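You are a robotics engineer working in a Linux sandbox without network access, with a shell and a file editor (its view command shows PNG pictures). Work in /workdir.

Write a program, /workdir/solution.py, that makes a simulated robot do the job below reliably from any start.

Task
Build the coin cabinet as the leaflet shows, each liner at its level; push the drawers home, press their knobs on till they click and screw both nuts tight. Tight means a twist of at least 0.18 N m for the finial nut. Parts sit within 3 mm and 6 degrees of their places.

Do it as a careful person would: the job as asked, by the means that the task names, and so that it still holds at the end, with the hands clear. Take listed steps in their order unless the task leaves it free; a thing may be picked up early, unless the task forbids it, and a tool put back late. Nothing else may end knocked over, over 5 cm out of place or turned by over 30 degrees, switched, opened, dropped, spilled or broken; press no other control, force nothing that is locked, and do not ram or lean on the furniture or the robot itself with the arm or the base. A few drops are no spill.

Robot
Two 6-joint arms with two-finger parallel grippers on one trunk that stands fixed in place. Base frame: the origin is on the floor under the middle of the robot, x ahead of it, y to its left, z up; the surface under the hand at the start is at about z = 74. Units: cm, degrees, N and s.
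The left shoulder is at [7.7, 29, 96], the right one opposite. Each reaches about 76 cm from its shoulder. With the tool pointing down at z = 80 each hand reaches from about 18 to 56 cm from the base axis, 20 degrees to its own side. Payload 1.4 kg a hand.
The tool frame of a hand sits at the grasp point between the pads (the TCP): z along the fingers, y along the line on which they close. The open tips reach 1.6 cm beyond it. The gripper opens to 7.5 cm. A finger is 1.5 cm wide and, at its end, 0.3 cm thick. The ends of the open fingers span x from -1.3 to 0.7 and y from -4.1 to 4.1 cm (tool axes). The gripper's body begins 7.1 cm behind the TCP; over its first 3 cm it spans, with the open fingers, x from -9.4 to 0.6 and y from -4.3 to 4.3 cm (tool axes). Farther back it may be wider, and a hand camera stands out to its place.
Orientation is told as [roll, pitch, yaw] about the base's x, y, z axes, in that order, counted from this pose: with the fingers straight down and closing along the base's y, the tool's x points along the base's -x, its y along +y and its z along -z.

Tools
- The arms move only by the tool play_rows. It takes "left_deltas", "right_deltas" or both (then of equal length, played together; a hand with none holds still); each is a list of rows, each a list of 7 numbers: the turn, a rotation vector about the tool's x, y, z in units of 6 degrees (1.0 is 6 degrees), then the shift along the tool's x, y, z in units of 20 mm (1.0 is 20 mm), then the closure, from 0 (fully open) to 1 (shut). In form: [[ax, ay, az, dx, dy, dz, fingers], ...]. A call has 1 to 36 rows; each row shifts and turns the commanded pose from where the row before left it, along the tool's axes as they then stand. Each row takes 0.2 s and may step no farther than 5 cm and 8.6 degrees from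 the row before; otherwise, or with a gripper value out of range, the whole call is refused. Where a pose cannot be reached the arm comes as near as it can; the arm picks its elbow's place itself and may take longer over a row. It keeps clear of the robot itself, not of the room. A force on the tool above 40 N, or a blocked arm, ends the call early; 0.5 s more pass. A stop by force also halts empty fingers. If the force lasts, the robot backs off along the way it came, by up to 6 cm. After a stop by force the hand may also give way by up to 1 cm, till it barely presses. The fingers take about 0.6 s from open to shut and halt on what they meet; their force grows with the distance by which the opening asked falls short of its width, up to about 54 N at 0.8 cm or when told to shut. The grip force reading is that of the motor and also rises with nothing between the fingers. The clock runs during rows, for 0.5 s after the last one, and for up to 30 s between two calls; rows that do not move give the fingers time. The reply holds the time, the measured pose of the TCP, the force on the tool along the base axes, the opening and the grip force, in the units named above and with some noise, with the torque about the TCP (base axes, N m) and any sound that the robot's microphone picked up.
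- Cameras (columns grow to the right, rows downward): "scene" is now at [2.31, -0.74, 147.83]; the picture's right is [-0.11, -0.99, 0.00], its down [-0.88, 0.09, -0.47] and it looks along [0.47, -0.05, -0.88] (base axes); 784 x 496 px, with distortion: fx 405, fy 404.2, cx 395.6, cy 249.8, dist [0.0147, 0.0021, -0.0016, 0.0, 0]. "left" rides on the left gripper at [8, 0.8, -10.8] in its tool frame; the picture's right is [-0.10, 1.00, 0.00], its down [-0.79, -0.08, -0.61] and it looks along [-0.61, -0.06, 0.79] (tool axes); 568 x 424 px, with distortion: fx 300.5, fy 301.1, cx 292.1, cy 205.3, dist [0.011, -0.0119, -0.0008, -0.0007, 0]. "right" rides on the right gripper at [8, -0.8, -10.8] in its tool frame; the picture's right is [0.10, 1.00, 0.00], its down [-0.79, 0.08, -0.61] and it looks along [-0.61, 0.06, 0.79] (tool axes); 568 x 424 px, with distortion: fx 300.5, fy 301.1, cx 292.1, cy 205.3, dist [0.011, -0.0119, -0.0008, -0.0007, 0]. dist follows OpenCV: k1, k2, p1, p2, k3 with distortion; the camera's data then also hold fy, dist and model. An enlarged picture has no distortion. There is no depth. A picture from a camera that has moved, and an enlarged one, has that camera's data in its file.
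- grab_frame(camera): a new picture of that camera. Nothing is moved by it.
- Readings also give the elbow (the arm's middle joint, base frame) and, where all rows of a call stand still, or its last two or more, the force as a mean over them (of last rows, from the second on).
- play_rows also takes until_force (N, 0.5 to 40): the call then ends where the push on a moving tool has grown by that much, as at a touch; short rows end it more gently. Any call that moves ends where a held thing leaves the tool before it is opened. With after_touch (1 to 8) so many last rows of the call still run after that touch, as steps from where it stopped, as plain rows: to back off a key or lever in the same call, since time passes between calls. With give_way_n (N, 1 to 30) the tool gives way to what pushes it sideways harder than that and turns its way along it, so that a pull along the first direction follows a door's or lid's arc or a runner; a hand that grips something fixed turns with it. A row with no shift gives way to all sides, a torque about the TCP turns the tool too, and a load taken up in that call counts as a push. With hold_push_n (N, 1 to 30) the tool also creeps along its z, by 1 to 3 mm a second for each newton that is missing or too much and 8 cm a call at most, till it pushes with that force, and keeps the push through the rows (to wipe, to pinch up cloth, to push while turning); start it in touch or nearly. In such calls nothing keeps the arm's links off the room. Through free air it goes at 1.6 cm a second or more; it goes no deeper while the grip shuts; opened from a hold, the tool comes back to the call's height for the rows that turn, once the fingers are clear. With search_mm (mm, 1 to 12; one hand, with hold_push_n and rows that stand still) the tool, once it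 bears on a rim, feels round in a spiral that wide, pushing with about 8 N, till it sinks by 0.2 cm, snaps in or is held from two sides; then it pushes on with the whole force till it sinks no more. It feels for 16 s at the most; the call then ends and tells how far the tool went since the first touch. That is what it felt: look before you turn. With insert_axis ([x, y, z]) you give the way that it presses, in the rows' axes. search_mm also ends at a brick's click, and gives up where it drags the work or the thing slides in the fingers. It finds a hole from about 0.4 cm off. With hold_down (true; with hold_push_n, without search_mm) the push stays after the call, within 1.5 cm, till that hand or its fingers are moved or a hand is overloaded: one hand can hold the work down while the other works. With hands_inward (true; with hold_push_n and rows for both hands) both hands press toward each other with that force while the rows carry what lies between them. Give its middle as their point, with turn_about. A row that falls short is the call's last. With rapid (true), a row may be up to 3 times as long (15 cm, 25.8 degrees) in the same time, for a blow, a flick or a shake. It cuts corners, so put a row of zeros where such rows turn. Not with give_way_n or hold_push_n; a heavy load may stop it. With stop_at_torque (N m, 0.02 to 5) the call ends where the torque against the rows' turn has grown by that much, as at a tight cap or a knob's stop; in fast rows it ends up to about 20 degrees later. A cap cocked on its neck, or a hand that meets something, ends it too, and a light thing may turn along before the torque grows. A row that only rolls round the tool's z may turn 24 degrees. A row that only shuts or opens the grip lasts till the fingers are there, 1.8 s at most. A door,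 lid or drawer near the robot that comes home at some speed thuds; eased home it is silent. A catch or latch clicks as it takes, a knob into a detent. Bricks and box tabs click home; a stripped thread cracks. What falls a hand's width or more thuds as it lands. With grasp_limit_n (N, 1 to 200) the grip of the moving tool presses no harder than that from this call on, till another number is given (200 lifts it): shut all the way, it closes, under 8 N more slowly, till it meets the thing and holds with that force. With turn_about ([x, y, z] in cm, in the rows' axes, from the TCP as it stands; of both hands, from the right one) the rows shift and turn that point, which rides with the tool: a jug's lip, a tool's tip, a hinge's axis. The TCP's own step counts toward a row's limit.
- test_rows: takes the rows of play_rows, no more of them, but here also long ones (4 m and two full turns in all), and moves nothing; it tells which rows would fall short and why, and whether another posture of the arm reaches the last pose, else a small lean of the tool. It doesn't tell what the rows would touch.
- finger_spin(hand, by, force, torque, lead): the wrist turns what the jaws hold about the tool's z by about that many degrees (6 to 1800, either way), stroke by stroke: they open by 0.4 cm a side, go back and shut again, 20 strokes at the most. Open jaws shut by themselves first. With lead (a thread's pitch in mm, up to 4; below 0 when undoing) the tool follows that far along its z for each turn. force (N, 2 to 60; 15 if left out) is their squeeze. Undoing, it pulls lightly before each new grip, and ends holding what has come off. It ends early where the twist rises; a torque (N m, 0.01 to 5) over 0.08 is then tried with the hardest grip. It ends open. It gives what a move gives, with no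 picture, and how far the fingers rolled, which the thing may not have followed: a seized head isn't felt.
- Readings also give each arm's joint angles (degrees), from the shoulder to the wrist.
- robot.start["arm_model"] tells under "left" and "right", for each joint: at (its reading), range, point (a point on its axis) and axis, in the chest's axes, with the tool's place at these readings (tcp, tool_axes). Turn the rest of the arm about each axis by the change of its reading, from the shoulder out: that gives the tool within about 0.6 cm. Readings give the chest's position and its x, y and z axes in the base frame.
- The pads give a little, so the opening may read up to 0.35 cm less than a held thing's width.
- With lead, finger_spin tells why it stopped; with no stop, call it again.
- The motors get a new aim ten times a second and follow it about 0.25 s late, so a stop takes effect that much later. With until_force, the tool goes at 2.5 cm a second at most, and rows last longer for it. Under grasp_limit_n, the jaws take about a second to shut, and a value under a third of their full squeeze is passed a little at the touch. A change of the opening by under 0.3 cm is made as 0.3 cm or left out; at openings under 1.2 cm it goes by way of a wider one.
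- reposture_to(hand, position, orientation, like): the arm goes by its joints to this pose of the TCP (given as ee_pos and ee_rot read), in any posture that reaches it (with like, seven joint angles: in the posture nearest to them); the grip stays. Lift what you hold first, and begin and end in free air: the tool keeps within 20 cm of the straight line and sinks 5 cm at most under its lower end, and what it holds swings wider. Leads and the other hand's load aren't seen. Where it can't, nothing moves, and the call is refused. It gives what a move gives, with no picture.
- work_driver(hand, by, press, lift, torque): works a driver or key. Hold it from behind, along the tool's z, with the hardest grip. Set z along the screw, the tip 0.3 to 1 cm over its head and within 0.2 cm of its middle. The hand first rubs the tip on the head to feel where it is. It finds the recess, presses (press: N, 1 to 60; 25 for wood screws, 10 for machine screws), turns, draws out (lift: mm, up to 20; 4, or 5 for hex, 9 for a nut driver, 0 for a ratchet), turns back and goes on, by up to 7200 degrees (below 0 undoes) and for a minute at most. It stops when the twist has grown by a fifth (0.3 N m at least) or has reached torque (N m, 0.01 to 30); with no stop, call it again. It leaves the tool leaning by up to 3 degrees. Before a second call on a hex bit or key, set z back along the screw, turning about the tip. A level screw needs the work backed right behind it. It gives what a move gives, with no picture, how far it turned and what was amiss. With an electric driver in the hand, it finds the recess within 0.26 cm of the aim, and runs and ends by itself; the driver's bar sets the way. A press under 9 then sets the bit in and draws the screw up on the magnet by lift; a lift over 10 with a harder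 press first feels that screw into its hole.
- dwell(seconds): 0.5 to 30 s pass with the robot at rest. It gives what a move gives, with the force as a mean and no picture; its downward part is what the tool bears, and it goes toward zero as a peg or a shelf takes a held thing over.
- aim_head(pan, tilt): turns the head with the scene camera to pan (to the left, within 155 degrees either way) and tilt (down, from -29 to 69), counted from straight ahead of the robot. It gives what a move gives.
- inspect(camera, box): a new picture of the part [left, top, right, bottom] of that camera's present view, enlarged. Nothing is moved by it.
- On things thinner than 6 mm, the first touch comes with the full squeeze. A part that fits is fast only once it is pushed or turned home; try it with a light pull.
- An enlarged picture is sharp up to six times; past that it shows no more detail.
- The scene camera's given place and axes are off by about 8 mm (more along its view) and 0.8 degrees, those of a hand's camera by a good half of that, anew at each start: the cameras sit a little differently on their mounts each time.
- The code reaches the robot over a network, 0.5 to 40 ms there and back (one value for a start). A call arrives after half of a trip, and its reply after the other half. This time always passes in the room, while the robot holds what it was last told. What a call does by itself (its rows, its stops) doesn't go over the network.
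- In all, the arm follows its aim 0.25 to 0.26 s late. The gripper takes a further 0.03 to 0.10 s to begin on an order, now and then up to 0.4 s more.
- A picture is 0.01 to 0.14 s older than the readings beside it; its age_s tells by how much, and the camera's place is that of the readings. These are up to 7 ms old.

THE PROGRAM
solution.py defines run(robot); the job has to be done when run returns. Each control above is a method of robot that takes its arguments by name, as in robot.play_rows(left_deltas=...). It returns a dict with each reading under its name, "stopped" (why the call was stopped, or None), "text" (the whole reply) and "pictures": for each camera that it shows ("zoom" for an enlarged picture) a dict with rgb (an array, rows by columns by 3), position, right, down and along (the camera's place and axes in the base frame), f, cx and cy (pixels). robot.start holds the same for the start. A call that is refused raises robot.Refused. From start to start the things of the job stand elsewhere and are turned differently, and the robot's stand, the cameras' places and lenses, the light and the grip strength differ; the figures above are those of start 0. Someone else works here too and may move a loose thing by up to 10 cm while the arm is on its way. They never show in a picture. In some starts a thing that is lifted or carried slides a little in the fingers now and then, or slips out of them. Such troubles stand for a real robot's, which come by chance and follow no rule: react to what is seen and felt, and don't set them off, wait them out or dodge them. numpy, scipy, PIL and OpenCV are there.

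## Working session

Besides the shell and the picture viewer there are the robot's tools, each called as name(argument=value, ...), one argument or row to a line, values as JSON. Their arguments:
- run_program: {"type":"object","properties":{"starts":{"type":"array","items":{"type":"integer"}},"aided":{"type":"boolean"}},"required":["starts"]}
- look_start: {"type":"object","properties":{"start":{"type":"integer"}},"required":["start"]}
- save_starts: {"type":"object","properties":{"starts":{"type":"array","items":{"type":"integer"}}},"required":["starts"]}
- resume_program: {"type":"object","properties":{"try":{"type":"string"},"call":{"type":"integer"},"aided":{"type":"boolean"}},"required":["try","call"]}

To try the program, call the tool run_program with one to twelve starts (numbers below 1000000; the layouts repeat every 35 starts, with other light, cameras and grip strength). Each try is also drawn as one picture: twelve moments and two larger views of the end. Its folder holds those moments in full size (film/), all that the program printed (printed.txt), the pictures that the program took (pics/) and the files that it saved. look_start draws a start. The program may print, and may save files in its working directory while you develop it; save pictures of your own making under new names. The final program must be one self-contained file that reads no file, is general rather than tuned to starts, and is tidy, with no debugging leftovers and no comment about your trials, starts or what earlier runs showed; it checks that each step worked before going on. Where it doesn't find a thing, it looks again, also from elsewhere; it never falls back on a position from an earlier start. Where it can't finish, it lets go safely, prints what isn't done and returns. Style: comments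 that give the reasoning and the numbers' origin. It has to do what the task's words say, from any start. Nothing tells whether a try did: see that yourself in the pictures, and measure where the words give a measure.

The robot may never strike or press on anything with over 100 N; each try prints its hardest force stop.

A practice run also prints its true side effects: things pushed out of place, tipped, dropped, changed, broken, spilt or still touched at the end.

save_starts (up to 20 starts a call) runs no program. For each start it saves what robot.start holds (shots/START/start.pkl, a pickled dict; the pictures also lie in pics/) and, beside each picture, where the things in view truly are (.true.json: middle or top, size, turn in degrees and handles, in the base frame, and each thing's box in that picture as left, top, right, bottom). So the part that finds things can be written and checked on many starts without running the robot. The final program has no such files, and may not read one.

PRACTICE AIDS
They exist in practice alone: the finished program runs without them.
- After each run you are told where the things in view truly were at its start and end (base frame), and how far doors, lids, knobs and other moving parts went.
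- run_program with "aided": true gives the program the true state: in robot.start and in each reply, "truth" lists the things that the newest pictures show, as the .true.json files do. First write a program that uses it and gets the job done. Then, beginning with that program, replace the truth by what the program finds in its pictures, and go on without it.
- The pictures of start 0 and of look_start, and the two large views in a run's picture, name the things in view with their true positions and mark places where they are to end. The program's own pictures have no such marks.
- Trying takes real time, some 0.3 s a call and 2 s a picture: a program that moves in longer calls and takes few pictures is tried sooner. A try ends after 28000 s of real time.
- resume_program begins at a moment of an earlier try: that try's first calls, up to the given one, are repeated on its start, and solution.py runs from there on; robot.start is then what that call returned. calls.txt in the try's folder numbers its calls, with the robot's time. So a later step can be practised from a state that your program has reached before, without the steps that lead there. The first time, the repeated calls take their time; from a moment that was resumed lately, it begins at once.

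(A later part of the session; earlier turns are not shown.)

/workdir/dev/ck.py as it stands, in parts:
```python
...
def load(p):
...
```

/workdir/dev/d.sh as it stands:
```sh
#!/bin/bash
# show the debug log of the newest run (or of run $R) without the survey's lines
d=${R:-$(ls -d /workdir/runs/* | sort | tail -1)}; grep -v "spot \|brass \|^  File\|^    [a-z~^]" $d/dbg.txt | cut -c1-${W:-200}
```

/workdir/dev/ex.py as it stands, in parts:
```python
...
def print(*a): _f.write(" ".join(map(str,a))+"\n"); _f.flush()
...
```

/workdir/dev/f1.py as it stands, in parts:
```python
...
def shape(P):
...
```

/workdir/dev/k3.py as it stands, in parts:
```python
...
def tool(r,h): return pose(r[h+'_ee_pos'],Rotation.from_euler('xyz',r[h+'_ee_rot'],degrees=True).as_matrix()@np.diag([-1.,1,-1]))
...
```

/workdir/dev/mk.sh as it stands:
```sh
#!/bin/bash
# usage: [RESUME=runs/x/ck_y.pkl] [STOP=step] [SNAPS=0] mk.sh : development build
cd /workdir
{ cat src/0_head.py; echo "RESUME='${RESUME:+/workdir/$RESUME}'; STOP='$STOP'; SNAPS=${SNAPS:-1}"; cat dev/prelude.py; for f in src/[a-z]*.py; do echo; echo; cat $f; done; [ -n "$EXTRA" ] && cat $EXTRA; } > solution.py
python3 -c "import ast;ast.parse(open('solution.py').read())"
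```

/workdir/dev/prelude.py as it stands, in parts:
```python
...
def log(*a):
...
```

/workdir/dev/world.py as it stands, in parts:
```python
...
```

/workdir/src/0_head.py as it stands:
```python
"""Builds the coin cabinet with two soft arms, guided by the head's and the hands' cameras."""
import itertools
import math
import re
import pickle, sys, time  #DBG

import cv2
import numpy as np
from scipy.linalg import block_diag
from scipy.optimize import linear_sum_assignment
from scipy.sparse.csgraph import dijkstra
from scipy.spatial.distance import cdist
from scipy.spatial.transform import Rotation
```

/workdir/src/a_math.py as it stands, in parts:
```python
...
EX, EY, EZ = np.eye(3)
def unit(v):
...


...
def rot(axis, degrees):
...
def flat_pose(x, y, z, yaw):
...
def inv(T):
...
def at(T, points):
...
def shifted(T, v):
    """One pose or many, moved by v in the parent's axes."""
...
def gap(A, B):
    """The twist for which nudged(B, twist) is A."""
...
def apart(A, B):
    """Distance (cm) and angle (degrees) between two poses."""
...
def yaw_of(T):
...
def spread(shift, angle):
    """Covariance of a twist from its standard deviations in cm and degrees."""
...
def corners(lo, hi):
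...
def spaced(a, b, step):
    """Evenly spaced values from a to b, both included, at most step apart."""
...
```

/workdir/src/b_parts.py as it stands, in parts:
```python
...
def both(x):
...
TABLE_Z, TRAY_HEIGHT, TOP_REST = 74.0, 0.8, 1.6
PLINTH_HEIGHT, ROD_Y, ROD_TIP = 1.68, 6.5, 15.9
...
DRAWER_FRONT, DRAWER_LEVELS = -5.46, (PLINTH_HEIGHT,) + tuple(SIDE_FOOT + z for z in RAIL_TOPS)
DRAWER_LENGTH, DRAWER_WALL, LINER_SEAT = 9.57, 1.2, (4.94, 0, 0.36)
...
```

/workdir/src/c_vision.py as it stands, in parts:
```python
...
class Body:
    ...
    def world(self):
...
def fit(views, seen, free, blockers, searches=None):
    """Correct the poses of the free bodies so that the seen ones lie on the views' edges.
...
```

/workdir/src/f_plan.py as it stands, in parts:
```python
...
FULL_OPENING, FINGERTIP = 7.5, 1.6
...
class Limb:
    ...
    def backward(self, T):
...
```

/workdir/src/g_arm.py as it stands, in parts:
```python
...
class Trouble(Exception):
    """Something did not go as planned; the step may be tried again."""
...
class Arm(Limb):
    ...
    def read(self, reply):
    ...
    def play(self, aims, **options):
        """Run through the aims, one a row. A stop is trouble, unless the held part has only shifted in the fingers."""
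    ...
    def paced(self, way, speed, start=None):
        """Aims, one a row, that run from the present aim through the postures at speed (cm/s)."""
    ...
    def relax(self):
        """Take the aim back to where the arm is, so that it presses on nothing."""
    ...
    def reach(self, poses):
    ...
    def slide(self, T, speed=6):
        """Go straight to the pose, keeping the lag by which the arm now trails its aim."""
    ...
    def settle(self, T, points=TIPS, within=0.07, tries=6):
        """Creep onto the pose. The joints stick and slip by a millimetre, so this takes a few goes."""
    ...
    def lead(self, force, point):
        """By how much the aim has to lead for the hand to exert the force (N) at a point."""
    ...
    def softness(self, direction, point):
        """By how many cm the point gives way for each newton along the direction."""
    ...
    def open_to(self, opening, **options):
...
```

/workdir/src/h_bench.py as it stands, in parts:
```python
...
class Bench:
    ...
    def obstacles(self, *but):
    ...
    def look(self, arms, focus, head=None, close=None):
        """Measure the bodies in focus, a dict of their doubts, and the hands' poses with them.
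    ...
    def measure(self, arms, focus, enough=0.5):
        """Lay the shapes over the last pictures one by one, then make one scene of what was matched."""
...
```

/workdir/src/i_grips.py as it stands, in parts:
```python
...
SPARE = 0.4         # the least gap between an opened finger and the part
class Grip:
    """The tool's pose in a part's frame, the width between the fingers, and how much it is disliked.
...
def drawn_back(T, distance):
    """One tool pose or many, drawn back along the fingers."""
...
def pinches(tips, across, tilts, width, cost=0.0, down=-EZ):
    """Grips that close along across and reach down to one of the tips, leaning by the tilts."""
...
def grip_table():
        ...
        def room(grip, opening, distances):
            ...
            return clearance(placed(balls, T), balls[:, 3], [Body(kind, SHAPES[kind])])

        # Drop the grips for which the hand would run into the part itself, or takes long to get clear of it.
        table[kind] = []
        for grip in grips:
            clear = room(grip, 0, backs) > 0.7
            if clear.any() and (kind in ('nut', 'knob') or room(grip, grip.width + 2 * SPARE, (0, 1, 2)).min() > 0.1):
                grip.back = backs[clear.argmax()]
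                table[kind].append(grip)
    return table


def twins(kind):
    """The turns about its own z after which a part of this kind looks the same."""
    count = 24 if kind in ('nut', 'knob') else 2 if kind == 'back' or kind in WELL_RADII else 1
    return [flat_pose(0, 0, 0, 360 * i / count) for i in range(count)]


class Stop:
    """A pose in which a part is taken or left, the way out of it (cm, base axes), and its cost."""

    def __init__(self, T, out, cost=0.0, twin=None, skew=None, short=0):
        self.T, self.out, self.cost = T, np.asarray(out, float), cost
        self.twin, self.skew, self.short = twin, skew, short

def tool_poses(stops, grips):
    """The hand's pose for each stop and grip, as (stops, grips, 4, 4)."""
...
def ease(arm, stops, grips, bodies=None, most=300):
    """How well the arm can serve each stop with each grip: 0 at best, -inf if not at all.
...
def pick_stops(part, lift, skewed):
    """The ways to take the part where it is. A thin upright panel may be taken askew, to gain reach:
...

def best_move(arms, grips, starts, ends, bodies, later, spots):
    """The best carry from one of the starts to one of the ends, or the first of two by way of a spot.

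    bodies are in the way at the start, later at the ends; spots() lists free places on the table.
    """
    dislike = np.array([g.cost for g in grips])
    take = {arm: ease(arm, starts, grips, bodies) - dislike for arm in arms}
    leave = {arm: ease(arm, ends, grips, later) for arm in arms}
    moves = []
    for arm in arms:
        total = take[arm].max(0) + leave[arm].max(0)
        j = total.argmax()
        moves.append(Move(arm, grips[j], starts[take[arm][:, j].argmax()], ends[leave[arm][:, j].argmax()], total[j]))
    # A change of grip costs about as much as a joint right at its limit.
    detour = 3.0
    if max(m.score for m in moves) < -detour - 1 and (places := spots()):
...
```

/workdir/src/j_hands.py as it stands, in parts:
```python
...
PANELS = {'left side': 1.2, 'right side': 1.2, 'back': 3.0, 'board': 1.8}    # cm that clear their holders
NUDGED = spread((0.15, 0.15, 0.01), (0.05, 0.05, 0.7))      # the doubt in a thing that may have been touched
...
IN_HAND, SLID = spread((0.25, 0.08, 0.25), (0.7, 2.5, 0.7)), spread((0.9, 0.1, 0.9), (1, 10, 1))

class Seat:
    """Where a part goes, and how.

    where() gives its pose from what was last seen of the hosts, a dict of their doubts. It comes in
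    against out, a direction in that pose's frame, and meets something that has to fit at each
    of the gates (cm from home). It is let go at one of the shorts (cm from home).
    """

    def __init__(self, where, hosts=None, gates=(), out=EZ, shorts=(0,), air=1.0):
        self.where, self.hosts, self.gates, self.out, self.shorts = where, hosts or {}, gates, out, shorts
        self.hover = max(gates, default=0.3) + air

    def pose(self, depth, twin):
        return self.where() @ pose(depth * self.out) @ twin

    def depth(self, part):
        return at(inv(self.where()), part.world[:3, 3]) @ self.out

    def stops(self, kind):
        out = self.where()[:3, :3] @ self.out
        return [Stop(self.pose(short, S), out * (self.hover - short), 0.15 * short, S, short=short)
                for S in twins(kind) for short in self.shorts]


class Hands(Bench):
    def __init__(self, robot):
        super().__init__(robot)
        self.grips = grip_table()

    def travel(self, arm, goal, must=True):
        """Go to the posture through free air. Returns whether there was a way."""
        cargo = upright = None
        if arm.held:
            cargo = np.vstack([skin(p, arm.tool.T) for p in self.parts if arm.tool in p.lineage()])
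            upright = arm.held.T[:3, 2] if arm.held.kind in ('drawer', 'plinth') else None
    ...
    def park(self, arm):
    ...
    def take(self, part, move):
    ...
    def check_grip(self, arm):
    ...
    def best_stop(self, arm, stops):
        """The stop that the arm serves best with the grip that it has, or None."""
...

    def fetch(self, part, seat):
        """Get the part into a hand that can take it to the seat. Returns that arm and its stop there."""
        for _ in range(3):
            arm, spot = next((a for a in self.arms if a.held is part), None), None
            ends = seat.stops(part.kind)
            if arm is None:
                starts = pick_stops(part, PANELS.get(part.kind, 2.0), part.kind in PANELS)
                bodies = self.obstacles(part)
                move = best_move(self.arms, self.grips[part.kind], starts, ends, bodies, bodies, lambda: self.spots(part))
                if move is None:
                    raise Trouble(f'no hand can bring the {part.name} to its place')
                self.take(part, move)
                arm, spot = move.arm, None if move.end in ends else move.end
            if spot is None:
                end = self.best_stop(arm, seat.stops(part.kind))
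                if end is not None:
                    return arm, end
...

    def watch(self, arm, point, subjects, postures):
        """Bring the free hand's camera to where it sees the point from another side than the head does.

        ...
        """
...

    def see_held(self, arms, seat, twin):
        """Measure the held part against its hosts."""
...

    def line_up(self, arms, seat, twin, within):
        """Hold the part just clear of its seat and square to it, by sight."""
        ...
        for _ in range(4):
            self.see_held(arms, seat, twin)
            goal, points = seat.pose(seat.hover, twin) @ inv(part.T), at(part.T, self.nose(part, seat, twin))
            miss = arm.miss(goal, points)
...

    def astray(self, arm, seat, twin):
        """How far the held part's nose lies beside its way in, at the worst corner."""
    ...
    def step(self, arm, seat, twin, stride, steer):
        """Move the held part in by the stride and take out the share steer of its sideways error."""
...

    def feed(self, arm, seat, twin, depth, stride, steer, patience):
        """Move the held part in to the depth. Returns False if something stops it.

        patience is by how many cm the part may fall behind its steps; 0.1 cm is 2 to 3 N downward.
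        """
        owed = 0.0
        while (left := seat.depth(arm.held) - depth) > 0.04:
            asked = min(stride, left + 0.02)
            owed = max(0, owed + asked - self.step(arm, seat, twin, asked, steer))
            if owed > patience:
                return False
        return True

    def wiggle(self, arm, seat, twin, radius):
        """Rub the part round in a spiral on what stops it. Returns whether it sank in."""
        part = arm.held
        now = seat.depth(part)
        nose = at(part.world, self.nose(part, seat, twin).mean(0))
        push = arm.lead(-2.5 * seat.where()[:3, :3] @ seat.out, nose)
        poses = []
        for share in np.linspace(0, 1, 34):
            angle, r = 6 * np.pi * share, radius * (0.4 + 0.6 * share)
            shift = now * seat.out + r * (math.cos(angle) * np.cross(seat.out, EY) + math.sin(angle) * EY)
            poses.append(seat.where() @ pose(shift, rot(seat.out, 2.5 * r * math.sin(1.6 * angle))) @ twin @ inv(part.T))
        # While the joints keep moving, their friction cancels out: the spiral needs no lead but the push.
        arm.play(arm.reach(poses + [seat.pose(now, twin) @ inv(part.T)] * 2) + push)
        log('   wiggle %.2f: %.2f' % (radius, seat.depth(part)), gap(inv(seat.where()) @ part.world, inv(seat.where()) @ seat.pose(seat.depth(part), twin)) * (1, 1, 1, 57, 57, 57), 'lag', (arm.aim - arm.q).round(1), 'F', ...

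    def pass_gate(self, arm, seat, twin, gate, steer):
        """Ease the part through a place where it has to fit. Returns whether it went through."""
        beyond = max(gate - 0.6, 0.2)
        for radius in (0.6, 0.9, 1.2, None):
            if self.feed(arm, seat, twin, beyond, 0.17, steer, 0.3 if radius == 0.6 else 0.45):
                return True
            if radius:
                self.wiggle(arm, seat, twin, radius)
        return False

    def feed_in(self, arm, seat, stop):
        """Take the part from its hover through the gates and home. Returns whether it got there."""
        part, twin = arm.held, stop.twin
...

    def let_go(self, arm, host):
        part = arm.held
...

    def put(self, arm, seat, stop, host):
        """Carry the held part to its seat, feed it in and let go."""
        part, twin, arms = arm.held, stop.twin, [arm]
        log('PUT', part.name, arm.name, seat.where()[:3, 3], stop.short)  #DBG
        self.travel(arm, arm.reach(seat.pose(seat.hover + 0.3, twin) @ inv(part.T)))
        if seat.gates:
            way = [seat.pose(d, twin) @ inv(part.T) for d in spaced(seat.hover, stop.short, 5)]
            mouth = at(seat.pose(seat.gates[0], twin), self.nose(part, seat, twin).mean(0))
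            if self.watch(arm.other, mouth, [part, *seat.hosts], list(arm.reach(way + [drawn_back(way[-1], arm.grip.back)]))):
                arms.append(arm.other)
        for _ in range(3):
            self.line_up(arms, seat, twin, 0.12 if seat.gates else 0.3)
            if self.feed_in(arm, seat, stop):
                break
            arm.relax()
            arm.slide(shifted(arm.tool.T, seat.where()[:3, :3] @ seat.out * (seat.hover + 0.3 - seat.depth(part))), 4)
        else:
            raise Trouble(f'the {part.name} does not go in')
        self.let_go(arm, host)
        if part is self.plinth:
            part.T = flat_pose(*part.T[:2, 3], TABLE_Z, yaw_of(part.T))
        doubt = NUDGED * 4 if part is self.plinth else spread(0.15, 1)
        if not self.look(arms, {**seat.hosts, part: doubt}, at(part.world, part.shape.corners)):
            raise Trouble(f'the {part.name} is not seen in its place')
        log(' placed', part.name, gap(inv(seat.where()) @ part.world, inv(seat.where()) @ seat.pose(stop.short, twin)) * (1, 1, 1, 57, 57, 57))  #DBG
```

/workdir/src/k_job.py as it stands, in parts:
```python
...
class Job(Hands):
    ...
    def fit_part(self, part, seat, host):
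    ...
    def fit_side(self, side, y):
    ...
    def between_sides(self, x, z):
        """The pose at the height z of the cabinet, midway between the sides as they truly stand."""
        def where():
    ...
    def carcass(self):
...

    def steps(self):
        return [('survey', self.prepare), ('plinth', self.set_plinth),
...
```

```bash
cd /workdir && cat > dev/ed.py <<'E'
def sub(f,a,b,n=1):
    f='/workdir/src/'+f; s=open(f).read(); assert s.count(a)>=1,(f,a); assert n==0 or s.count(a)==1,('many',f,a); open(f,'w').write(s.replace(a,b))
def cut(f,a,b,new):
    "replace from the text a up to (not including) the text b; b=None: to the end"
    f='/workdir/src/'+f; s=open(f).read(); assert s.count(a)==1,(f,a,s.count(a)); i=s.index(a); j=len(s) if b is None else s.index(b,i+1); open(f,'w').write(s[:i]+new+s[j:])
E
python3 - <<'E'
exec(open('dev/ed.py').read())
cut('j_hands.py','class Seat:','class Hands','''class Seat:
    """Where a part goes, and how.

    where() gives its pose from what was last seen of the hosts, a dict of their doubts. It comes in
    against out, a direction in that pose's frame, and meets something that has to fit at each
    of the gates (cm from home). It is let go at one of the shorts (cm from home), after it has
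    been lowered by sink.
    """

    def __init__(self, where, hosts=None, gates=(), out=EZ, shorts=(0,), air=1.0, sink=0.0):
        self.where, self.hosts, self.gates, self.out, self.shorts = where, hosts or {}, gates, out, shorts
        self.hover, self.sink = max(gates, default=0.3) + air, sink

    def pose(self, depth, twin):
        return self.where() @ pose(depth * self.out) @ twin

    def depth(self, part):
        return at(inv(self.where()), part.world[:3, 3]) @ self.out

    def outward(self):
        return self.where()[:3, :3] @ self.out

    def stops(self, kind):
        return [Stop(self.pose(short, S), self.outward() * (self.hover - short), 0.15 * short, S, short=short)
                for S in twins(kind) for short in self.shorts]

    def off(self, part, short=0):
        """How far the worst corner of the part lies from its place; for a round part, the worst end."""
        points = part.shape.corners * ((0, 0, 1) if isinstance(part.shape, Turned) else 1)
        places = [at(shifted(self.pose(short, S), -self.sink * EZ), points) for S in twins(part.kind)]
        return np.linalg.norm(places - at(part.world, points), axis=2).max(1).min()


''')
cut('j_hands.py','    def fetch(self','    def watch(','''    def plan(self, part, ends, spots):
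        starts = pick_stops(part, PANELS.get(part.kind, 2.0), part.kind in PANELS)
        bodies = self.obstacles(part)
        return best_move(self.arms, self.grips[part.kind], starts, ends, bodies, spots)

    def set_down(self, arm, spot):
        self.put(arm, Seat(lambda: spot.T), spot, None)

    def fetch(self, part, seat):
        """Get the part into a hand that can take it to the seat. Returns that arm and its stop there."""
        for _ in range(3):
            arm, spot = next((a for a in self.arms if a.held is part), None), None
            ends = seat.stops(part.kind)
            if arm is None:
                move = self.plan(part, ends, lambda: self.spots(part))
                if move is None:
                    raise Trouble(f'no hand can bring the {part.name} to its place')
                self.take(part, move)
                arm, spot = move.arm, None if move.end in ends else move.end
            if spot is None:
                end = self.best_stop(arm, seat.stops(part.kind))
                if end is not None:
                    return arm, end
                spot = self.best_stop(arm, self.spots(part))
                if spot is None:
                    raise Trouble(f'there is no place to change the grip on the {part.name}')
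            self.set_down(arm, spot)
        raise Trouble(f'no grip on the {part.name} suits its place')

''')
cut('j_hands.py','    def see_held(','    def line_up(','''    def see_held(self, arms, seat, points):
        """Measure the held part against its hosts, with a close look at these points of it."""
        self.check_grip(arms[0])
        part = arms[0].held
        around = at(part.world, corners(points.min(0) - 2, points.max(0) + 2))
        usual, wide = (spread(0.5, 3), spread(1, 7)) if part is self.plinth else (IN_HAND, SLID)
        if not (self.look(arms, {**seat.hosts, part: usual}, around, around if isinstance(part.shape, Turned) else None)
                or self.measure(arms, {**{host: 9 * doubt for host, doubt in seat.hosts.items()}, part: wide})):
            raise Trouble(f'the {part.name} or its place is not seen')

''')
sub('j_hands.py','            self.see_held(arms, seat, twin)\n','            self.see_held(arms, seat, self.nose(part, seat, twin))\n')
cut('j_hands.py','    def feed(self','    def let_go(','''    def feed(self, arm, seat, twin, depth, stride, steer, patience):
        """Move the held part in to the depth. Returns False if something stops it.

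        patience is by how many cm the part may fall behind its steps; 0.1 cm is 2 to 3 N downward.
        Sideways the arm is softer, and both the steps and the patience grow with that.
        """
        owed, scale = 0.0, np.clip(arm.softness(seat.outward(), arm.tool.T[:3, 3]) / 0.1, 1, 3)
        while (left := seat.depth(arm.held) - depth) > 0.04:
            asked = min(stride * math.sqrt(scale), left + 0.02 + owed)
            owed = max(0, owed + asked - self.step(arm, seat, twin, asked, steer))
            if owed > patience * scale:
                return False
        return True

    def wiggle(self, arm, seat, twin, radius):
        """Rub the part round on what stops it, in three widening turns, until it sinks in."""
        part = arm.held
        now = seat.depth(part)
        nose = at(part.world, self.nose(part, seat, twin).mean(0))
        push = arm.lead(-2.5 * seat.outward(), nose)
        # The arm is stiff upward, so a level seat gets half the radius that way.
        across = np.cross(seat.out, EY) * (1, 1, 0.5)
        for shares in np.linspace(0, 1, 36).reshape(3, 12):
            poses = []
            for share in shares:
                angle, r = 6 * np.pi * share, radius * (0.4 + 0.6 * share)
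                shift = now * seat.out + r * (math.cos(angle) * across + math.sin(angle) * EY)
                poses.append(seat.where() @ pose(shift, rot(seat.out, 3 * r * math.sin(1.6 * angle))) @ twin @ inv(part.T))
            # While the joints keep moving, their friction cancels out: the spiral needs no lead but the push.
            arm.play(arm.reach(poses) + push)
            log('   wiggle %.2f: %.2f' % (radius, seat.depth(part)), gap(inv(seat.where()) @ part.world, inv(seat.where()) @ seat.pose(seat.depth(part), twin)) * (1, 1, 1, 57, 57, 57), 'lag', (arm.aim - arm.q).round(1), 'F', arm.force)  #DBG
            if now - seat.depth(part) > 0.15:
                break
        arm.play(arm.paced([arm.reach(seat.pose(seat.depth(part), twin) @ inv(part.T)) + push], 4))

    def pass_gate(self, arm, seat, twin, gate, steer):
        """Ease the part through a place where it has to fit. Returns whether it went through."""
        beyond = max(gate - 0.6, gate / 2)
        for radius in (0.6, 0.9, 1.2, None):
            if self.feed(arm, seat, twin, beyond, 0.17, steer, 0.3 if radius == 0.6 else 0.4):
                return True
            if radius:
                self.wiggle(arm, seat, twin, radius)
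        return False

    def feed_in(self, arm, seat, stop):
        """Take the part from its hover through the gates and home. Returns whether it got there."""
        part, twin = arm.held, stop.twin
        first = max(seat.gates, default=0)
        # The joints take up their play on the way down; the last errors go just above the first gate.
        self.feed(arm, seat, twin, first + 0.3, 0.25, 0.7, 1.2)
        for _ in range(5 * bool(seat.gates)):
            if self.astray(arm, seat, twin) > 0.08 and seat.depth(part) > first + 0.05:
                self.step(arm, seat, twin, 0.02, 0.7)
        for gate in seat.gates:
            if gate < first and not self.feed(arm, seat, twin, gate + 0.25, 0.8, 0.2, 0.7):
                return False
            if not self.pass_gate(arm, seat, twin, gate, 0.3 if gate == first else 0):
                return False
        self.feed(arm, seat, twin, stop.short + 0.3, 0.8, 0.3 * bool(seat.sink), 0.7)
        # A part that goes all the way is fed on until it bears on its seat.
        self.feed(arm, seat, twin, stop.short or -0.6, 0.17, 0, 0.25)
        if seat.depth(part) > stop.short + 0.3:
            return False
        if seat.sink:
            rest = shifted(seat.pose(seat.depth(part), np.eye(4)), -seat.sink * EZ)
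            self.feed(arm, Seat(lambda: rest), twin, 0, 0.25, 0, 0.6)
        return True

''')
cut('j_hands.py','    def put(self',None,'''    def put(self, arm, seat, stop, host):
        """Carry the held part to its seat, feed it in and let go."""
        part, twin, arms = arm.held, stop.twin, [arm]
        log('PUT', part.name, arm.name, seat.where()[:3, 3], stop.short)  #DBG
        self.travel(arm, arm.reach(seat.pose(seat.hover + 0.3, twin) @ inv(part.T)))
        if seat.gates:
            way = [seat.pose(d, twin) @ inv(part.T) for d in spaced(seat.hover, stop.short, 5)]
            mouth = at(seat.pose(seat.gates[0], twin), self.nose(part, seat, twin).mean(0))
            if self.watch(arm.other, mouth, [part, *seat.hosts], list(arm.reach(way + [drawn_back(way[-1], arm.grip.back)]))):
                arms.append(arm.other)
        for _ in range(4):
            self.line_up(arms, seat, twin, 0.12 if seat.gates else 0.3)
            if self.feed_in(arm, seat, stop):
                if not seat.gates:
                    break
                # A host that slid away under the push would have felt the same as a part that went in.
                self.see_held(arms, seat, part.shape.corners)
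                log('  fed in: off %.2f' % seat.off(part, stop.short))  #DBG
                if seat.off(part, stop.short) < 0.55:
                    break
            arm.relax()
            arm.slide(shifted(arm.tool.T, seat.outward() * (seat.hover + 0.3 - seat.depth(part))), 4)
        else:
            raise Trouble(f'the {part.name} does not go in')
        self.let_go(arm, host)
        if part is self.plinth:
            part.T = flat_pose(*part.T[:2, 3], TABLE_Z, yaw_of(part.T))
        doubt = NUDGED * 4 if part is self.plinth else spread(0.15, 1)
        if not self.look(arms, {**seat.hosts, part: doubt}, at(part.world, part.shape.corners)):
            raise Trouble(f'the {part.name} is not seen in its place')
        log(' placed', part.name, 'off %.2f' % seat.off(part, stop.short), gap(inv(seat.where()) @ part.world, inv(seat.where()) @ seat.pose(stop.short, twin)) * (1, 1, 1, 57, 57, 57))  #DBG
''')
sub('i_grips.py','starts, ends, bodies, later, spots):','starts, ends, bodies, spots):')
sub('i_grips.py','bodies are in the way at the start, later at the ends; spots() lists','The bodies are in the way; spots() lists')
sub('i_grips.py','ease(arm, ends, grips, later)','ease(arm, ends, grips, bodies)')
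cut('k_job.py','    def steps(self):',None,'''    def fit_liner(self, liner, drawer):
        """Lay the liner in the drawer. If no hand reaches both, the drawer is first set down before the cabinet."""
        seat = Seat(lambda: drawer.world @ pose(LINER_SEAT), {drawer: NUDGED}, (DRAWER_WALL - LINER_SEAT[2],))
        direct = self.plan(liner, seat.stops(liner.kind), list)
        log('direct', direct and direct.score)  #DBG
        before = self.plinth.T @ pose((-18.5, 0, 0))
        if (direct is None or direct.score < -2.5) and apart(drawer.T, before)[0] > 3:
            spots = self.spots(drawer)
            for spot in spots:
                distance, angle = apart(spot.T, before)
                spot.cost = distance / 5 + angle / 60
            move = self.plan(drawer, sorted(spots, key=lambda s: s.cost)[:30], list)
            if move:
                self.take(drawer, move)
                self.set_down(move.arm, move.end)
        self.fit_part(liner, seat, drawer)

    def fit_drawer(self, drawer, level):
        # It goes in half a centimetre high, to clear the rails' ends, and is let go where the hand has room.
        shorts = (1.5, 2.5, 3.3) if level > PLINTH_HEIGHT else (1.5, 2.5, 3.5, 4.5)
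        self.fit_part(drawer, Seat(self.between_sides(DRAWER_FRONT, level + 0.5), self.carcass(), (DRAWER_LENGTH,),
                                   -EX, shorts, sink=0.5), self.plinth)

    def push_home(self, drawer, level):
        """Push on the drawer's front with the fingertips until it is flush with the sides."""
        seat = Seat(self.between_sides(DRAWER_FRONT, level), out=-EX)
        for beyond in (0.1, 0.3, 0.6, None):
            short = seat.depth(drawer)
            log('push home', short)  #DBG
            if short < 0.12:
                return
            if beyond is None:
                raise Trouble(f'{drawer.name} does not go home')
            # The room is judged with the fingers a little short of the drawer, and that at home.
            where, drawer.T = drawer.T, inv(drawer.parent.world) @ seat.where()
            stops, pokes = [Stop(seat.pose(0.4, np.eye(4)), seat.outward() * (short + 1))], self.grips['poke']
            score = np.array([ease(arm, stops, pokes, self.obstacles())[0] - [g.cost for g in pokes] for arm in self.arms])
            drawer.T = where
            if not np.isfinite(score.max()):
                raise Trouble(f'no hand reaches the front of {drawer.name}')
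            k, j = np.unravel_index(score.argmax(), score.shape)
            arm, poke = self.arms[k], pokes[j].T
            log('POKE', arm.name, score.max(), poke[:3, 2], poke[:3, 0])  #DBG
            self.park(arm.other)
            arm.open_to(pokes[j].width + 2 * SPARE)
            self.travel(arm, arm.reach(seat.pose(short + 1.3, poke)))
            self.see_drawer(arm, drawer)
            arm.settle(seat.pose(seat.depth(drawer) + 0.6, poke), within=0.2, tries=2)
            arm.slide(seat.pose(0.3, poke), 3)
            arm.settle(seat.pose(-beyond, poke), within=0.08, tries=4)
            log(' pushed', gap(arm.tool.T, seat.pose(0, poke)) * (1, 1, 1, 57, 57, 57), arm.force)  #DBG
            arm.relax()
            arm.slide(seat.pose(2.5, poke))
            self.see_drawer(arm, drawer, seat.where())

    def see_drawer(self, arm, drawer, expected=None):
        if expected is not None:
            drawer.T = inv(drawer.parent.world) @ expected
        if not self.look([arm], {**self.carcass(), drawer: spread((0.3, 0.08, 0.04), (0.3, 0.5, 0.7))},
                         at(drawer.world, drawer.shape.corners)):
            raise Trouble(f'{drawer.name} is not seen in the cabinet')

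    def steps(self):
        steps = [('survey', self.prepare), ('plinth', self.set_plinth),
                 ('left side', lambda: self.fit_side(self.sides[0], ROD_Y)),
                 ('right side', lambda: self.fit_side(self.sides[1], -ROD_Y)),
                 ('back', self.fit_back)]
        for i, (drawer, level) in enumerate(zip(self.drawers, DRAWER_LEVELS)):
            steps += [(f'liner {i + 1}', lambda i=i, d=drawer: self.fit_liner(self.liners[self.order[i]], d)),
                      (f'drawer {i + 1}', lambda d=drawer, z=level: self.fit_drawer(d, z)),
                      (f'push {i + 1}', lambda d=drawer, z=level: self.push_home(d, z))]
        return steps
''')
sub('i_grips.py','''                table[kind].append(grip)
    return table
''','''                table[kind].append(grip)
    return {**table, 'poke': pokes()}


def pokes():
    """Ways to touch a drawer's front with both fingertips, one to each side of the knob's hole."""
    grips = []
    for dip, heading, hand in itertools.product((15, 25, 35, 45, 55, 65), range(-45, 46, 15), both(1)):
        z = rot(EZ, heading) @ rot(EY, dip) @ EX
        y = hand * unit(np.cross(EZ, z))
        R = np.c_[np.cross(y, z), y, z]
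        tips = corners((-0.8, -0.9, FINGERTIP), (0.65, 0.9, FINGERTIP)) @ R.T
        foremost = tips[tips[:, 0] > tips[:, 0].max() - 0.01].mean(0)
        grips.append(Grip(pose(1.2 * EZ - foremost, R), 0.5, abs(heading) / 40))
    return grips
''')
E
RESUME=runs/019_start0/ck_back.pkl STOP='liner 2' dev/mk.sh
```

```text
(no output)
```

resume_program(
  try="runs/019_start0",
  call=204,
)

```text
start 0: the program ran to its end; ended at 235 s after 10 calls; force stops 0; side effects: none; picture: runs/020_start0/film.png
truly, at the start (base frame, cm): cabinet plinth middle [51.1, -2.7, 82.0], turned -92.0 degrees; cabinet side middle [52.9, 35.8, 80.8], turned 179.0 degrees; cabinet side middle [52.6, 17.8, 80.8], turned 179.0 degrees; cabinet back middle [58.2, 26.8, 80.5], turned -91.0 degrees; coin drawer middle [31.9, 34.6, 75.9], turned -91.0 degrees; dime liner middle [42.1, -19.7, 75.7], turned -90.0 degrees; coin drawer middle [31.7, 19.6, 75.9], turned -91.0 degrees; cent liner middle [28.6, -13.6, 75.7], turned -116.0 degrees; coin drawer middle [44.3, 34.5, 75.9], turned -91.0 degrees; nickel liner middle [42.1, -32.7, 75.7], turned -90.0 degrees; coin drawer middle [44.1, 19.5, 75.9], turned -91.0 degrees; quarter liner middle [31.3, -32.7, 75.7], turned -90.0 degrees; cabinet top middle [54.3, -22.3, 76.8], turned -90.0 degrees; name board middle [58.7, -39.0, 76.8], turned -90.0 degrees; drawer knob middle [30.6, -45.1, 75.7], turned -134.0 degrees; drawer knob middle [34.7, -42.7, 76.1], turned -90.0 degrees
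truly, at the end (base frame, cm): cabinet plinth middle [42.7, -1.8, 82.0], turned -90.0 degrees; cabinet side middle [42.7, 4.4, 81.4], turned -90.0 degrees; cabinet side middle [42.7, -8.1, 81.4], turned 90.0 degrees; cabinet back middle [57.6, 29.9, 77.5], turned -95.0 degrees; coin drawer middle [31.8, 34.3, 75.9], turned -90.0 degrees; dime liner middle [42.1, -19.7, 75.7], turned -90.0 degrees; coin drawer middle [31.9, 19.3, 75.9], turned -90.0 degrees; cent liner middle [28.6, -13.6, 75.7], turned -116.0 degrees; coin drawer middle [44.2, 34.4, 75.9], turned -89.0 degrees; nickel liner middle [42.1, -32.7, 75.7], turned -90.0 degrees; coin drawer middle [44.3, 19.4, 75.9], turned -90.0 degrees; quarter liner middle [31.3, -32.7, 75.7], turned -90.0 degrees; cabinet top middle [54.3, -22.3, 76.8], turned -90.0 degrees; name board middle [58.7, -39.0, 76.8], turned -90.0 degrees; drawer knob middle [30.6, -45.1, 75.7], turned -134.0 degrees; drawer knob middle [34.7, -42.7, 76.1], turned -90.0 degrees
failed at back 34, in play
    raise Trouble(f'the {self.name} arm {stopped}')
<run_path>.Trouble: the left arm stopped in row 6 (left hand): the held thing left the tool; the commanded pose is now the measured one
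```

```bash
cd /workdir && W=260 dev/d.sh | tail -22; ls runs/020_start0/film
```

```text
=== CHECKPOINT back call 204 real 93 t None
TAKE back left score -2.7 tcp [ 0.   -1.97 10.82] z [ 0.   -0.87 -0.5 ] x [ 0.    0.5  -0.87] skew True to [47.65 -1.65 75.69] 0
travel right 2 legs to [ 24.16 -33.08 112.18] [-10. -30.  95.  80.   0.   0.] lag [-1.13  0.21 -0.08 -0.05  1.11 -1.58]
travel left 2 legs to [56.46 29.8  88.59] [ 14.  56.  55.  69. -62.  98.] lag [ 0.    0.95 -1.79  0.68 -0.34 -0.01]
 look #1 c209 True left [ 0.06 -0.05 -0.02  0.11 -0.05 -0.1 ] 
      back [ 0.02  0.05 -0.01  0.12 -0.64  0.27] 0.95/95 0.92/195 | 92 82 93 95 87 82 80
 at grip, miss [ 0.05 -0.04 -0.01 -0.24  0.03  0.15] opening 2.30
 closed 0.98 [-0.26 -0.09  0.06  0.28  0.76 -0.03]
      REPLY play_rows stopped in row 6 (left hand): the held thing left the tool; the commanded pose is now the measured one {'stopped in row 6 (left hand)': 'the held thing left the tool; the commanded pose is now the measured one'}
Traceback (most recent call last):
<run_path>.Trouble: the left arm stopped in row 6 (left hand): the held thing left the tool; the commanded pose is now the measured one

00_0s.png
01_20s.png
02_40s.png
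03_52s.png
04_70s.png
05_92s.png
06_109s.png
07_129s.png
08_154s.png
09_173s.png
10_204s.png
11_235s.png
```

```bash
cd /workdir && python3 -c "
import cv2
i=cv2.imread('runs/020_start0/film.png'); print(i.shape); h=i.shape[0]
cv2.imwrite('v/a.jpg',i[h*55//100:])"
```

```text
(1000, 1280, 3)
```

View /workdir/v/a.jpg

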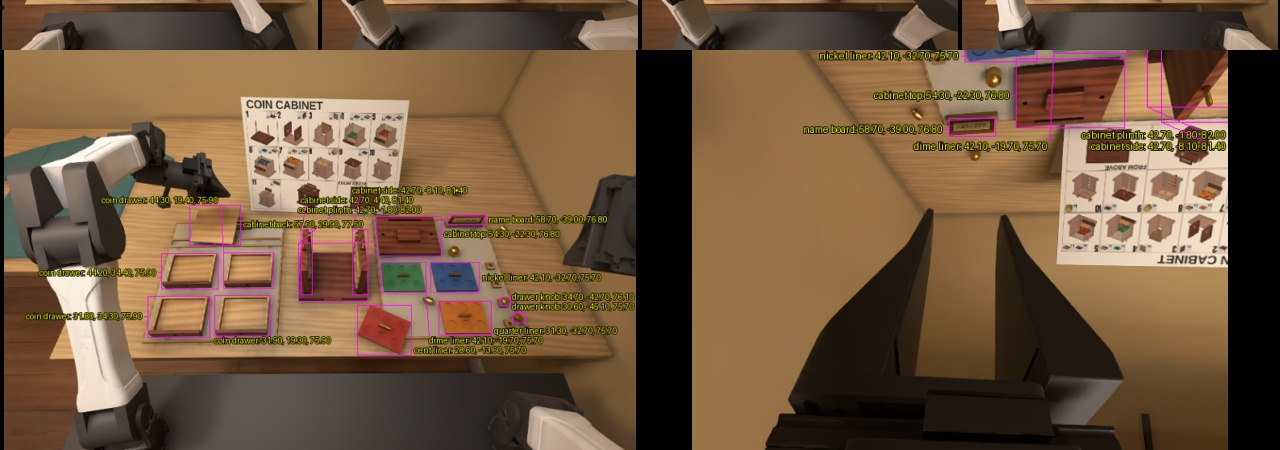

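```bash
cd /workdir && cat dev/lib.py | head -20; cat > dev/b1.py <<'E'
exec(open('/workdir/dev/world.py').read())
for i in range(12):
    B=world(i); p=B.back; T=p.world
    grips=pinches([(0,y,z) for y in (-4.5,-3,0,3,4.5) for z in (9.4,10.3)],EX,range(-75,76,15),0.5)
    out=[]
    for name,axis in (('tilt',T[:3,1]),('yaw',EZ)):
        r=[]
        for ang in (0,4,8,12,16):
            stops=[Stop(T@S,3*EZ,skew=rot(axis,s*ang)) for S in twins('back') for s in (1,-1)]
            P=tool_poses(stops,grips)
            sl=np.minimum(B.left.backward(P)[1],B.left.backward(shifted(P,3*EZ))[1])
            r.append('%5.1f'%sl.max())
        out.append(name+' '+' '.join(r))
    print(i,T[:3,3].round(1),*out,'| board',B.board.T[:2,3].round(0))
E
python3 dev/b1.py
```

```text
import glob,os
for f in sorted(glob.glob('/workdir/src/*.py')):
    if f.split('/')[-1]<os.environ.get('UPTO','y'): exec(compile(open(f).read(),f,'exec'))
np.set_printoptions(precision=2,suppress=True,linewidth=170)
VERB=0
def log(*a):
    if VERB: print(*a)
def snap(*a,**k): pass
def draw(view,bodies,blockers=None,sc=1):
    im=view.rgb[...,::-1].copy(); im[view.usable==0]=im[view.usable==0]//2+np.uint8([60,0,0])
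    im=cv2.resize(im,None,fx=sc,fy=sc,interpolation=cv2.INTER_CUBIC)
    for b in bodies:
        t=Trace(view,b,blockers if blockers is not None else bodies,4)
        if not t.count: continue
        way,w=t.match(1.0)
        for p,a,c in zip(t.pixels,way,w):
            cv2.circle(im,tuple(int(v) for v in np.rint(((p+0.5)*sc-0.5)*16)),16,(0,255,0) if abs(a)<1.2 and c>0.15 else (255,0,255),-1,cv2.LINE_AA,4)
    return im
def tile(ims,cols,name):
    h=max(i.shape[0] for i in ims); w=max(i.shape[1] for i in ims)
0 [57.8 26.8 74.9] tilt  -6.2   3.1  10.7  18.4  26.8 yaw  -6.2   1.2   8.4  16.9  23.7 | board [ 59. -39.]
1 [63.7 27.3 75. ] tilt -28.0 -21.3 -13.6  -5.8   2.5 yaw -28.0 -21.8 -14.2  -0.6  12.7 | board [ 65. -39.]
2 [49.9 42.2 74.8] tilt  33.6  40.1  42.9  46.6  46.9 yaw  33.6  39.2  44.6  48.0  49.7 | board [ 50. -24.]
3 [58.6 26.2 74.8] tilt  -6.7   0.4   8.0  15.8  24.1 yaw  -6.7  -3.6   6.5  15.5  22.3 | board [ 58. -40.]
4 [58.7 42.2 74.9] tilt   5.8  11.2  15.1  21.8  28.5 yaw   5.8  14.8  18.5  25.7  32.8 | board [ 58. -24.]
5 [60.3 22.3 74.9] tilt -11.2  -5.8   0.4   7.8  15.5 yaw -11.2  -2.5  10.7  16.1  19.3 | board [ 58. -44.]
6 [58.2 38.  75. ] tilt   0.3   5.7  12.1  19.7  27.4 yaw   0.3   8.7  18.8  23.6  31.4 | board [ 59. -27.]
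7 [58.7 31.4 75. ] tilt  -6.2   0.6   8.2  15.9  24.1 yaw  -6.2  -3.3   7.1  16.4  22.5 | board [ 57. -35.]
8 [59.1 32.6 74.9] tilt  -7.3  -1.1   6.6  14.4  22.5 yaw  -7.3  -2.3   6.5  16.6  22.2 | board [ 58. -33.]
9 [54.7 31.9 74.9] tilt  11.4  18.8  26.3  32.2  37.3 yaw  11.4  17.2  24.9  28.8  31.3 | board [ 55. -34.]
10 [59.9 37.6 74.9] tilt  -7.0  -1.6   4.8  12.5  20.3 yaw  -7.0   1.5  13.8  17.3  24.4 | board [ 60. -28.]
11 [54.7 36.7 75. ] tilt  16.4  21.9  28.6  33.7  38.0 yaw  16.4  23.9  28.8  29.8  34.3 | board [ 56. -30.]
```

```bash
cd /workdir && STOP='back' SNAPS=1 dev/mk.sh
```

```text
(no output)
```

run_program(
  starts=[1],
)

```text
start 1: the program ran to its end; ended at 56 s after 45 calls; force stops 0; side effects: cc base is still touched; picture: runs/021_start1/film.png
truly, at the start (base frame, cm): cabinet plinth middle [58.1, -1.8, 82.0], turned -89.0 degrees; cabinet side middle [58.2, 36.0, 80.8], turned 180.0 degrees; cabinet side middle [58.2, 18.0, 80.8], turned -180.0 degrees; cabinet back middle [63.7, 27.0, 80.5], turned -90.0 degrees; coin drawer middle [37.3, 34.5, 75.9], turned -90.0 degrees; dime liner middle [46.2, -22.1, 75.7], turned 94.0 degrees; coin drawer middle [37.3, 19.5, 75.9], turned -90.0 degrees; cent liner middle [36.3, -19.7, 75.7], turned -90.0 degrees; coin drawer middle [49.7, 34.5, 75.9], turned -90.0 degrees; nickel liner middle [46.6, -34.8, 75.7], turned 93.0 degrees; coin drawer middle [49.7, 19.5, 75.9], turned -90.0 degrees; quarter liner middle [35.0, -34.3, 75.7], turned -107.0 degrees; cabinet top middle [59.3, -22.3, 76.8], turned -90.0 degrees; name board middle [63.7, -39.0, 76.8], turned -90.0 degrees; drawer knob middle [34.5, -42.7, 76.1], turned -90.0 degrees; drawer knob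 middle [39.7, -42.7, 76.1], turned -90.0 degrees
truly, at the end (base frame, cm): cabinet plinth middle [45.3, -3.2, 82.5], turned -121.0 degrees; cabinet side middle [58.2, 36.0, 80.8], turned 180.0 degrees; cabinet side middle [58.2, 18.0, 80.8], turned -180.0 degrees; cabinet back middle [63.7, 27.0, 80.5], turned -90.0 degrees; coin drawer middle [37.3, 34.5, 75.9], turned -90.0 degrees; dime liner middle [46.2, -22.1, 75.7], turned 94.0 degrees; coin drawer middle [37.3, 19.5, 75.9], turned -90.0 degrees; cent liner middle [36.3, -19.7, 75.7], turned -90.0 degrees; coin drawer middle [49.7, 34.5, 75.9], turned -90.0 degrees; nickel liner middle [46.6, -34.8, 75.7], turned 93.0 degrees; coin drawer middle [49.7, 19.5, 75.9], turned -90.0 degrees; quarter liner middle [35.0, -34.3, 75.7], turned -107.0 degrees; cabinet top middle [59.3, -22.3, 76.8], turned -90.0 degrees; name board middle [63.7, -39.0, 76.8], turned -90.0 degrees; drawer knob middle [34.5, -42.7, 76.1], turned -90.0 degrees; drawer knob middle [39.7, -42.7, 76.1], turned -90.0 degrees
failed at plinth ^^^^^^^^^^^^^^^^^^^^^^^^^^^^^^^^^^^
  File "solution.py", line 2051, in see_held
    raise Trouble(f'the {part.name} or its place is not seen')
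<run_path>.Trouble: the plinth or its place is not seen
```

```bash
cd /workdir && W=230 dev/d.sh | grep -v "   step\|^travel" | tail -52
```

```text
=== CHECKPOINT survey call 0 real 1 t None
calibrated [ 0.   -0.   -0.27 -0.03  0.3   0.  ]
calibrated [ 0.    0.   -0.68 -0.17  0.05 -0.  ]
calibrated [ 0.    0.   -0.75 -0.28  0.1  -0.  ]
missing [] ['green', 'red', 'blue', 'orange']
 look #1 c19 True left [ 0.24  0.38 -0.18  1.86 -1.96 -2.42] | 84 97 97 95 97 84 87
 look #2 c21 True left [-0.15  0.02 -0.07  0.21  0.25  0.03] | 75 100 98 96 100 83 80
errors [-0.38 -0.2  -0.21  0.26 -0.32 -0.18] [-0.07 -0.11  0.03 -1.28  2.11  1.8  -0.01  0.01  0.03  0.11  0.07 -0.  ]
 look #3 c24 True right [ 0.89 -0.05  0.09  1.56  1.19  4.23] | 94 87 84 94 87 95 97
 look #4 c26 True right [-0.27 -0.05  0.04 -0.31  0.37 -0.14] | 87 86 98 88 92 92 79
errors [ 1.14 -0.15  0.18  0.18  0.21  0.3 ] [ 0.12  0.1   0.04  0.94  0.59 -3.85  0.   -0.02  0.02  0.25 -0.12  0.02]
=== CHECKPOINT plinth call 27 real 31 t 35.3
plinth True 15.437205462591802 1.014562732195201
TAKE plinth right score -0.2 tcp [-0.62 -6.5  12.64] z [ 0.71  0.   -0.71] x [-0.71  0.   -0.71] skew False to [43.   -0.97 74.  ] 1
 look #5 c32 True right [-0.14 -0.1  -0.17 -0.61  0.4   0.31] 
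      plinth [-0.06  0.01 -0.    0.19 -0.3   0.11] 0.97/469 0.95/609 | 91 94 93 99 87 100
 at grip, miss [ 0.04  0.06  0.06 -0.01  0.05  0.2 ] opening 2.30
 closed 0.52 [ 0.07 -0.02  0.11 -0.1  -0.04 -0.37]
PUT plinth right [43.   -0.97 74.  ] 0
 look #6 c45 False right [-0.15 -0.18 -0.35 -0.66  0.3   0.41] 
      plinth [-0.29 -0.11 -0.09  1.99  0.97  1.2 ] 0.42/149 0.01/5 | 69 88 98 92 95 68 100
 look #7 c45 False right [-0.16 -0.17 -0.34 -0.68  0.31  0.42] 
      plinth [-3.12  0.13  1.26 12.96 -1.67 26.25] 0.06/28 0.24/116 | 68 88 98 92 95 67 100
Traceback (most recent call last):
<run_path>.Trouble: the plinth or its place is not seen
```

```bash
cd /workdir && ls shots | wc -l; python3 - <<'E'
import json,glob,numpy as np
for i in range(35):
    T=[x for f in glob.glob(f'shots/{i}/pics/*.true.json') for x in json.load(open(f))['things']]
    if i==0: print(T[0])
    seen={}
    for x in T: seen[(x['name'],tuple(x['centre']))]=x
    P=[x for x in seen.values() if 'plinth' in x['name']]
    D=[x['centre'] for x in seen.values() if 'coin drawer' in x['name']]
    top=[x for x in seen.values() if 'cabinet top' in x['name']]
    ym=max(d[1] for d in D)-35.8 if D else 0
    k=[k for k in P[0] if 'turn' in k or 'yaw' in k][0] if P else None
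    mid=[(x['name'][:12],x['centre'][:2]) for x in seen.values() if abs(x['centre'][1]-ym)<15 and 'plinth' not in x['name']]
    print(i,'mid %.0f'%ym,[(p['centre'][:2],round((p[k]+270)%360-180)) for p in P],'top',[round((p[k]+270)%360-180) for p in top] if k else '',mid)
E
```

```text
35
{'name': 'cabinet plinth', 'centre': [51.1, -2.7, 82.0], 'size': [17.0, 13.2, 15.9], 'yaw': -92.0, 'tilt': 0, 'foot_top_z': [74.0, 89.9], 'box': [343, 169, 425, 247]}
0 mid -1 [([51.1, -2.7], -2)] top [0] [('cent liner', [28.6, -13.6])]
1 mid -1 [([58.1, -1.8], 1)] top [0] []
2 mid 14 [([39.9, 14.0], -3)] top [0] []
3 mid -1 [([52.6, -1.6], 6)] top [0] [('cent liner', [28.0, -14.9])]
4 mid 14 [([49.1, 15.3], 1)] top [0] [('cent liner', [31.6, -0.6])]
5 mid -6 [([52.7, -3.8], 2)] top [0] []
6 mid 9 [([51.8, 9.2], -5)] top [2] []
7 mid 4 [([49.8, 3.0], 13)] top [0] [('cent liner', [27.8, -8.7])]
8 mid 4 [([52.9, 3.7], 9)] top [0] []
9 mid 4 [([49.4, 4.3], -178)] top [0] []
10 mid 9 [([49.1, 7.7], -101)] top [0] [('cent liner', [31.0, -3.6])]
11 mid 9 [([46.1, 9.8], 1)] top [0] []
12 mid -1 [([55.8, -1.0], 162)] top [0] []
13 mid 9 [([50.5, 8.3], 107)] top [1] []
14 mid 4 [([43.9, 4.6], -6)] top [0] []
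15 mid -6 [([50.7, -6.6], 169)] top [0] []
16 mid 14 [([56.6, 14.0], -9)] top [0] [('cent liner', [35.9, 2.5])]
17 mid -2 [([46.3, -3.0], -3)] top [0] []
18 mid 14 [([51.2, 11.6], -83)] top [0] [('cent liner', [31.5, 0.0])]
19 mid 14 [([46.3, 15.1], -9)] top [0] [('cent liner', [24.6, 1.7])]
20 mid 3 [([43.2, 3.9], 1)] top [0] []
21 mid -6 [([54.8, -7.0], 4)] top [0] []
22 mid -1 [([47.2, -1.9], -7)] top [0] []
23 mid 9 [([55.2, 9.1], -12)] top [0] [('cent liner', [35.0, -4.6])]
24 mid 14 [([45.0, 14.5], 69)] top [3] [('cent liner', [23.5, 1.6])]
25 mid 9 [([55.4, 9.0], -15)] top [0] [('cent liner', [34.8, -3.7])]
26 mid -6 [([50.5, -7.2], 79)] top [0] []
27 mid 9 [([43.6, 9.3], -23)] top [0] []
28 mid -1 [([49.0, 0.0], 112)] top [0] []
29 mid 9 [([58.3, 10.4], -5)] top [0] [('cent liner', [34.5, -5.4])]
30 mid 14 [([49.8, 15.6], -4)] top [0] []
31 mid 8 [([49.1, 8.5], -94)] top [0] []
32 mid 4 [([45.6, 4.1], 15)] top [0] [('cent liner', [24.0, -11.0])]
33 mid -6 [([54.2, -4.9], -66)] top [0] []
34 mid 9 [([54.2, 8.4], -13)] top [0] []
```

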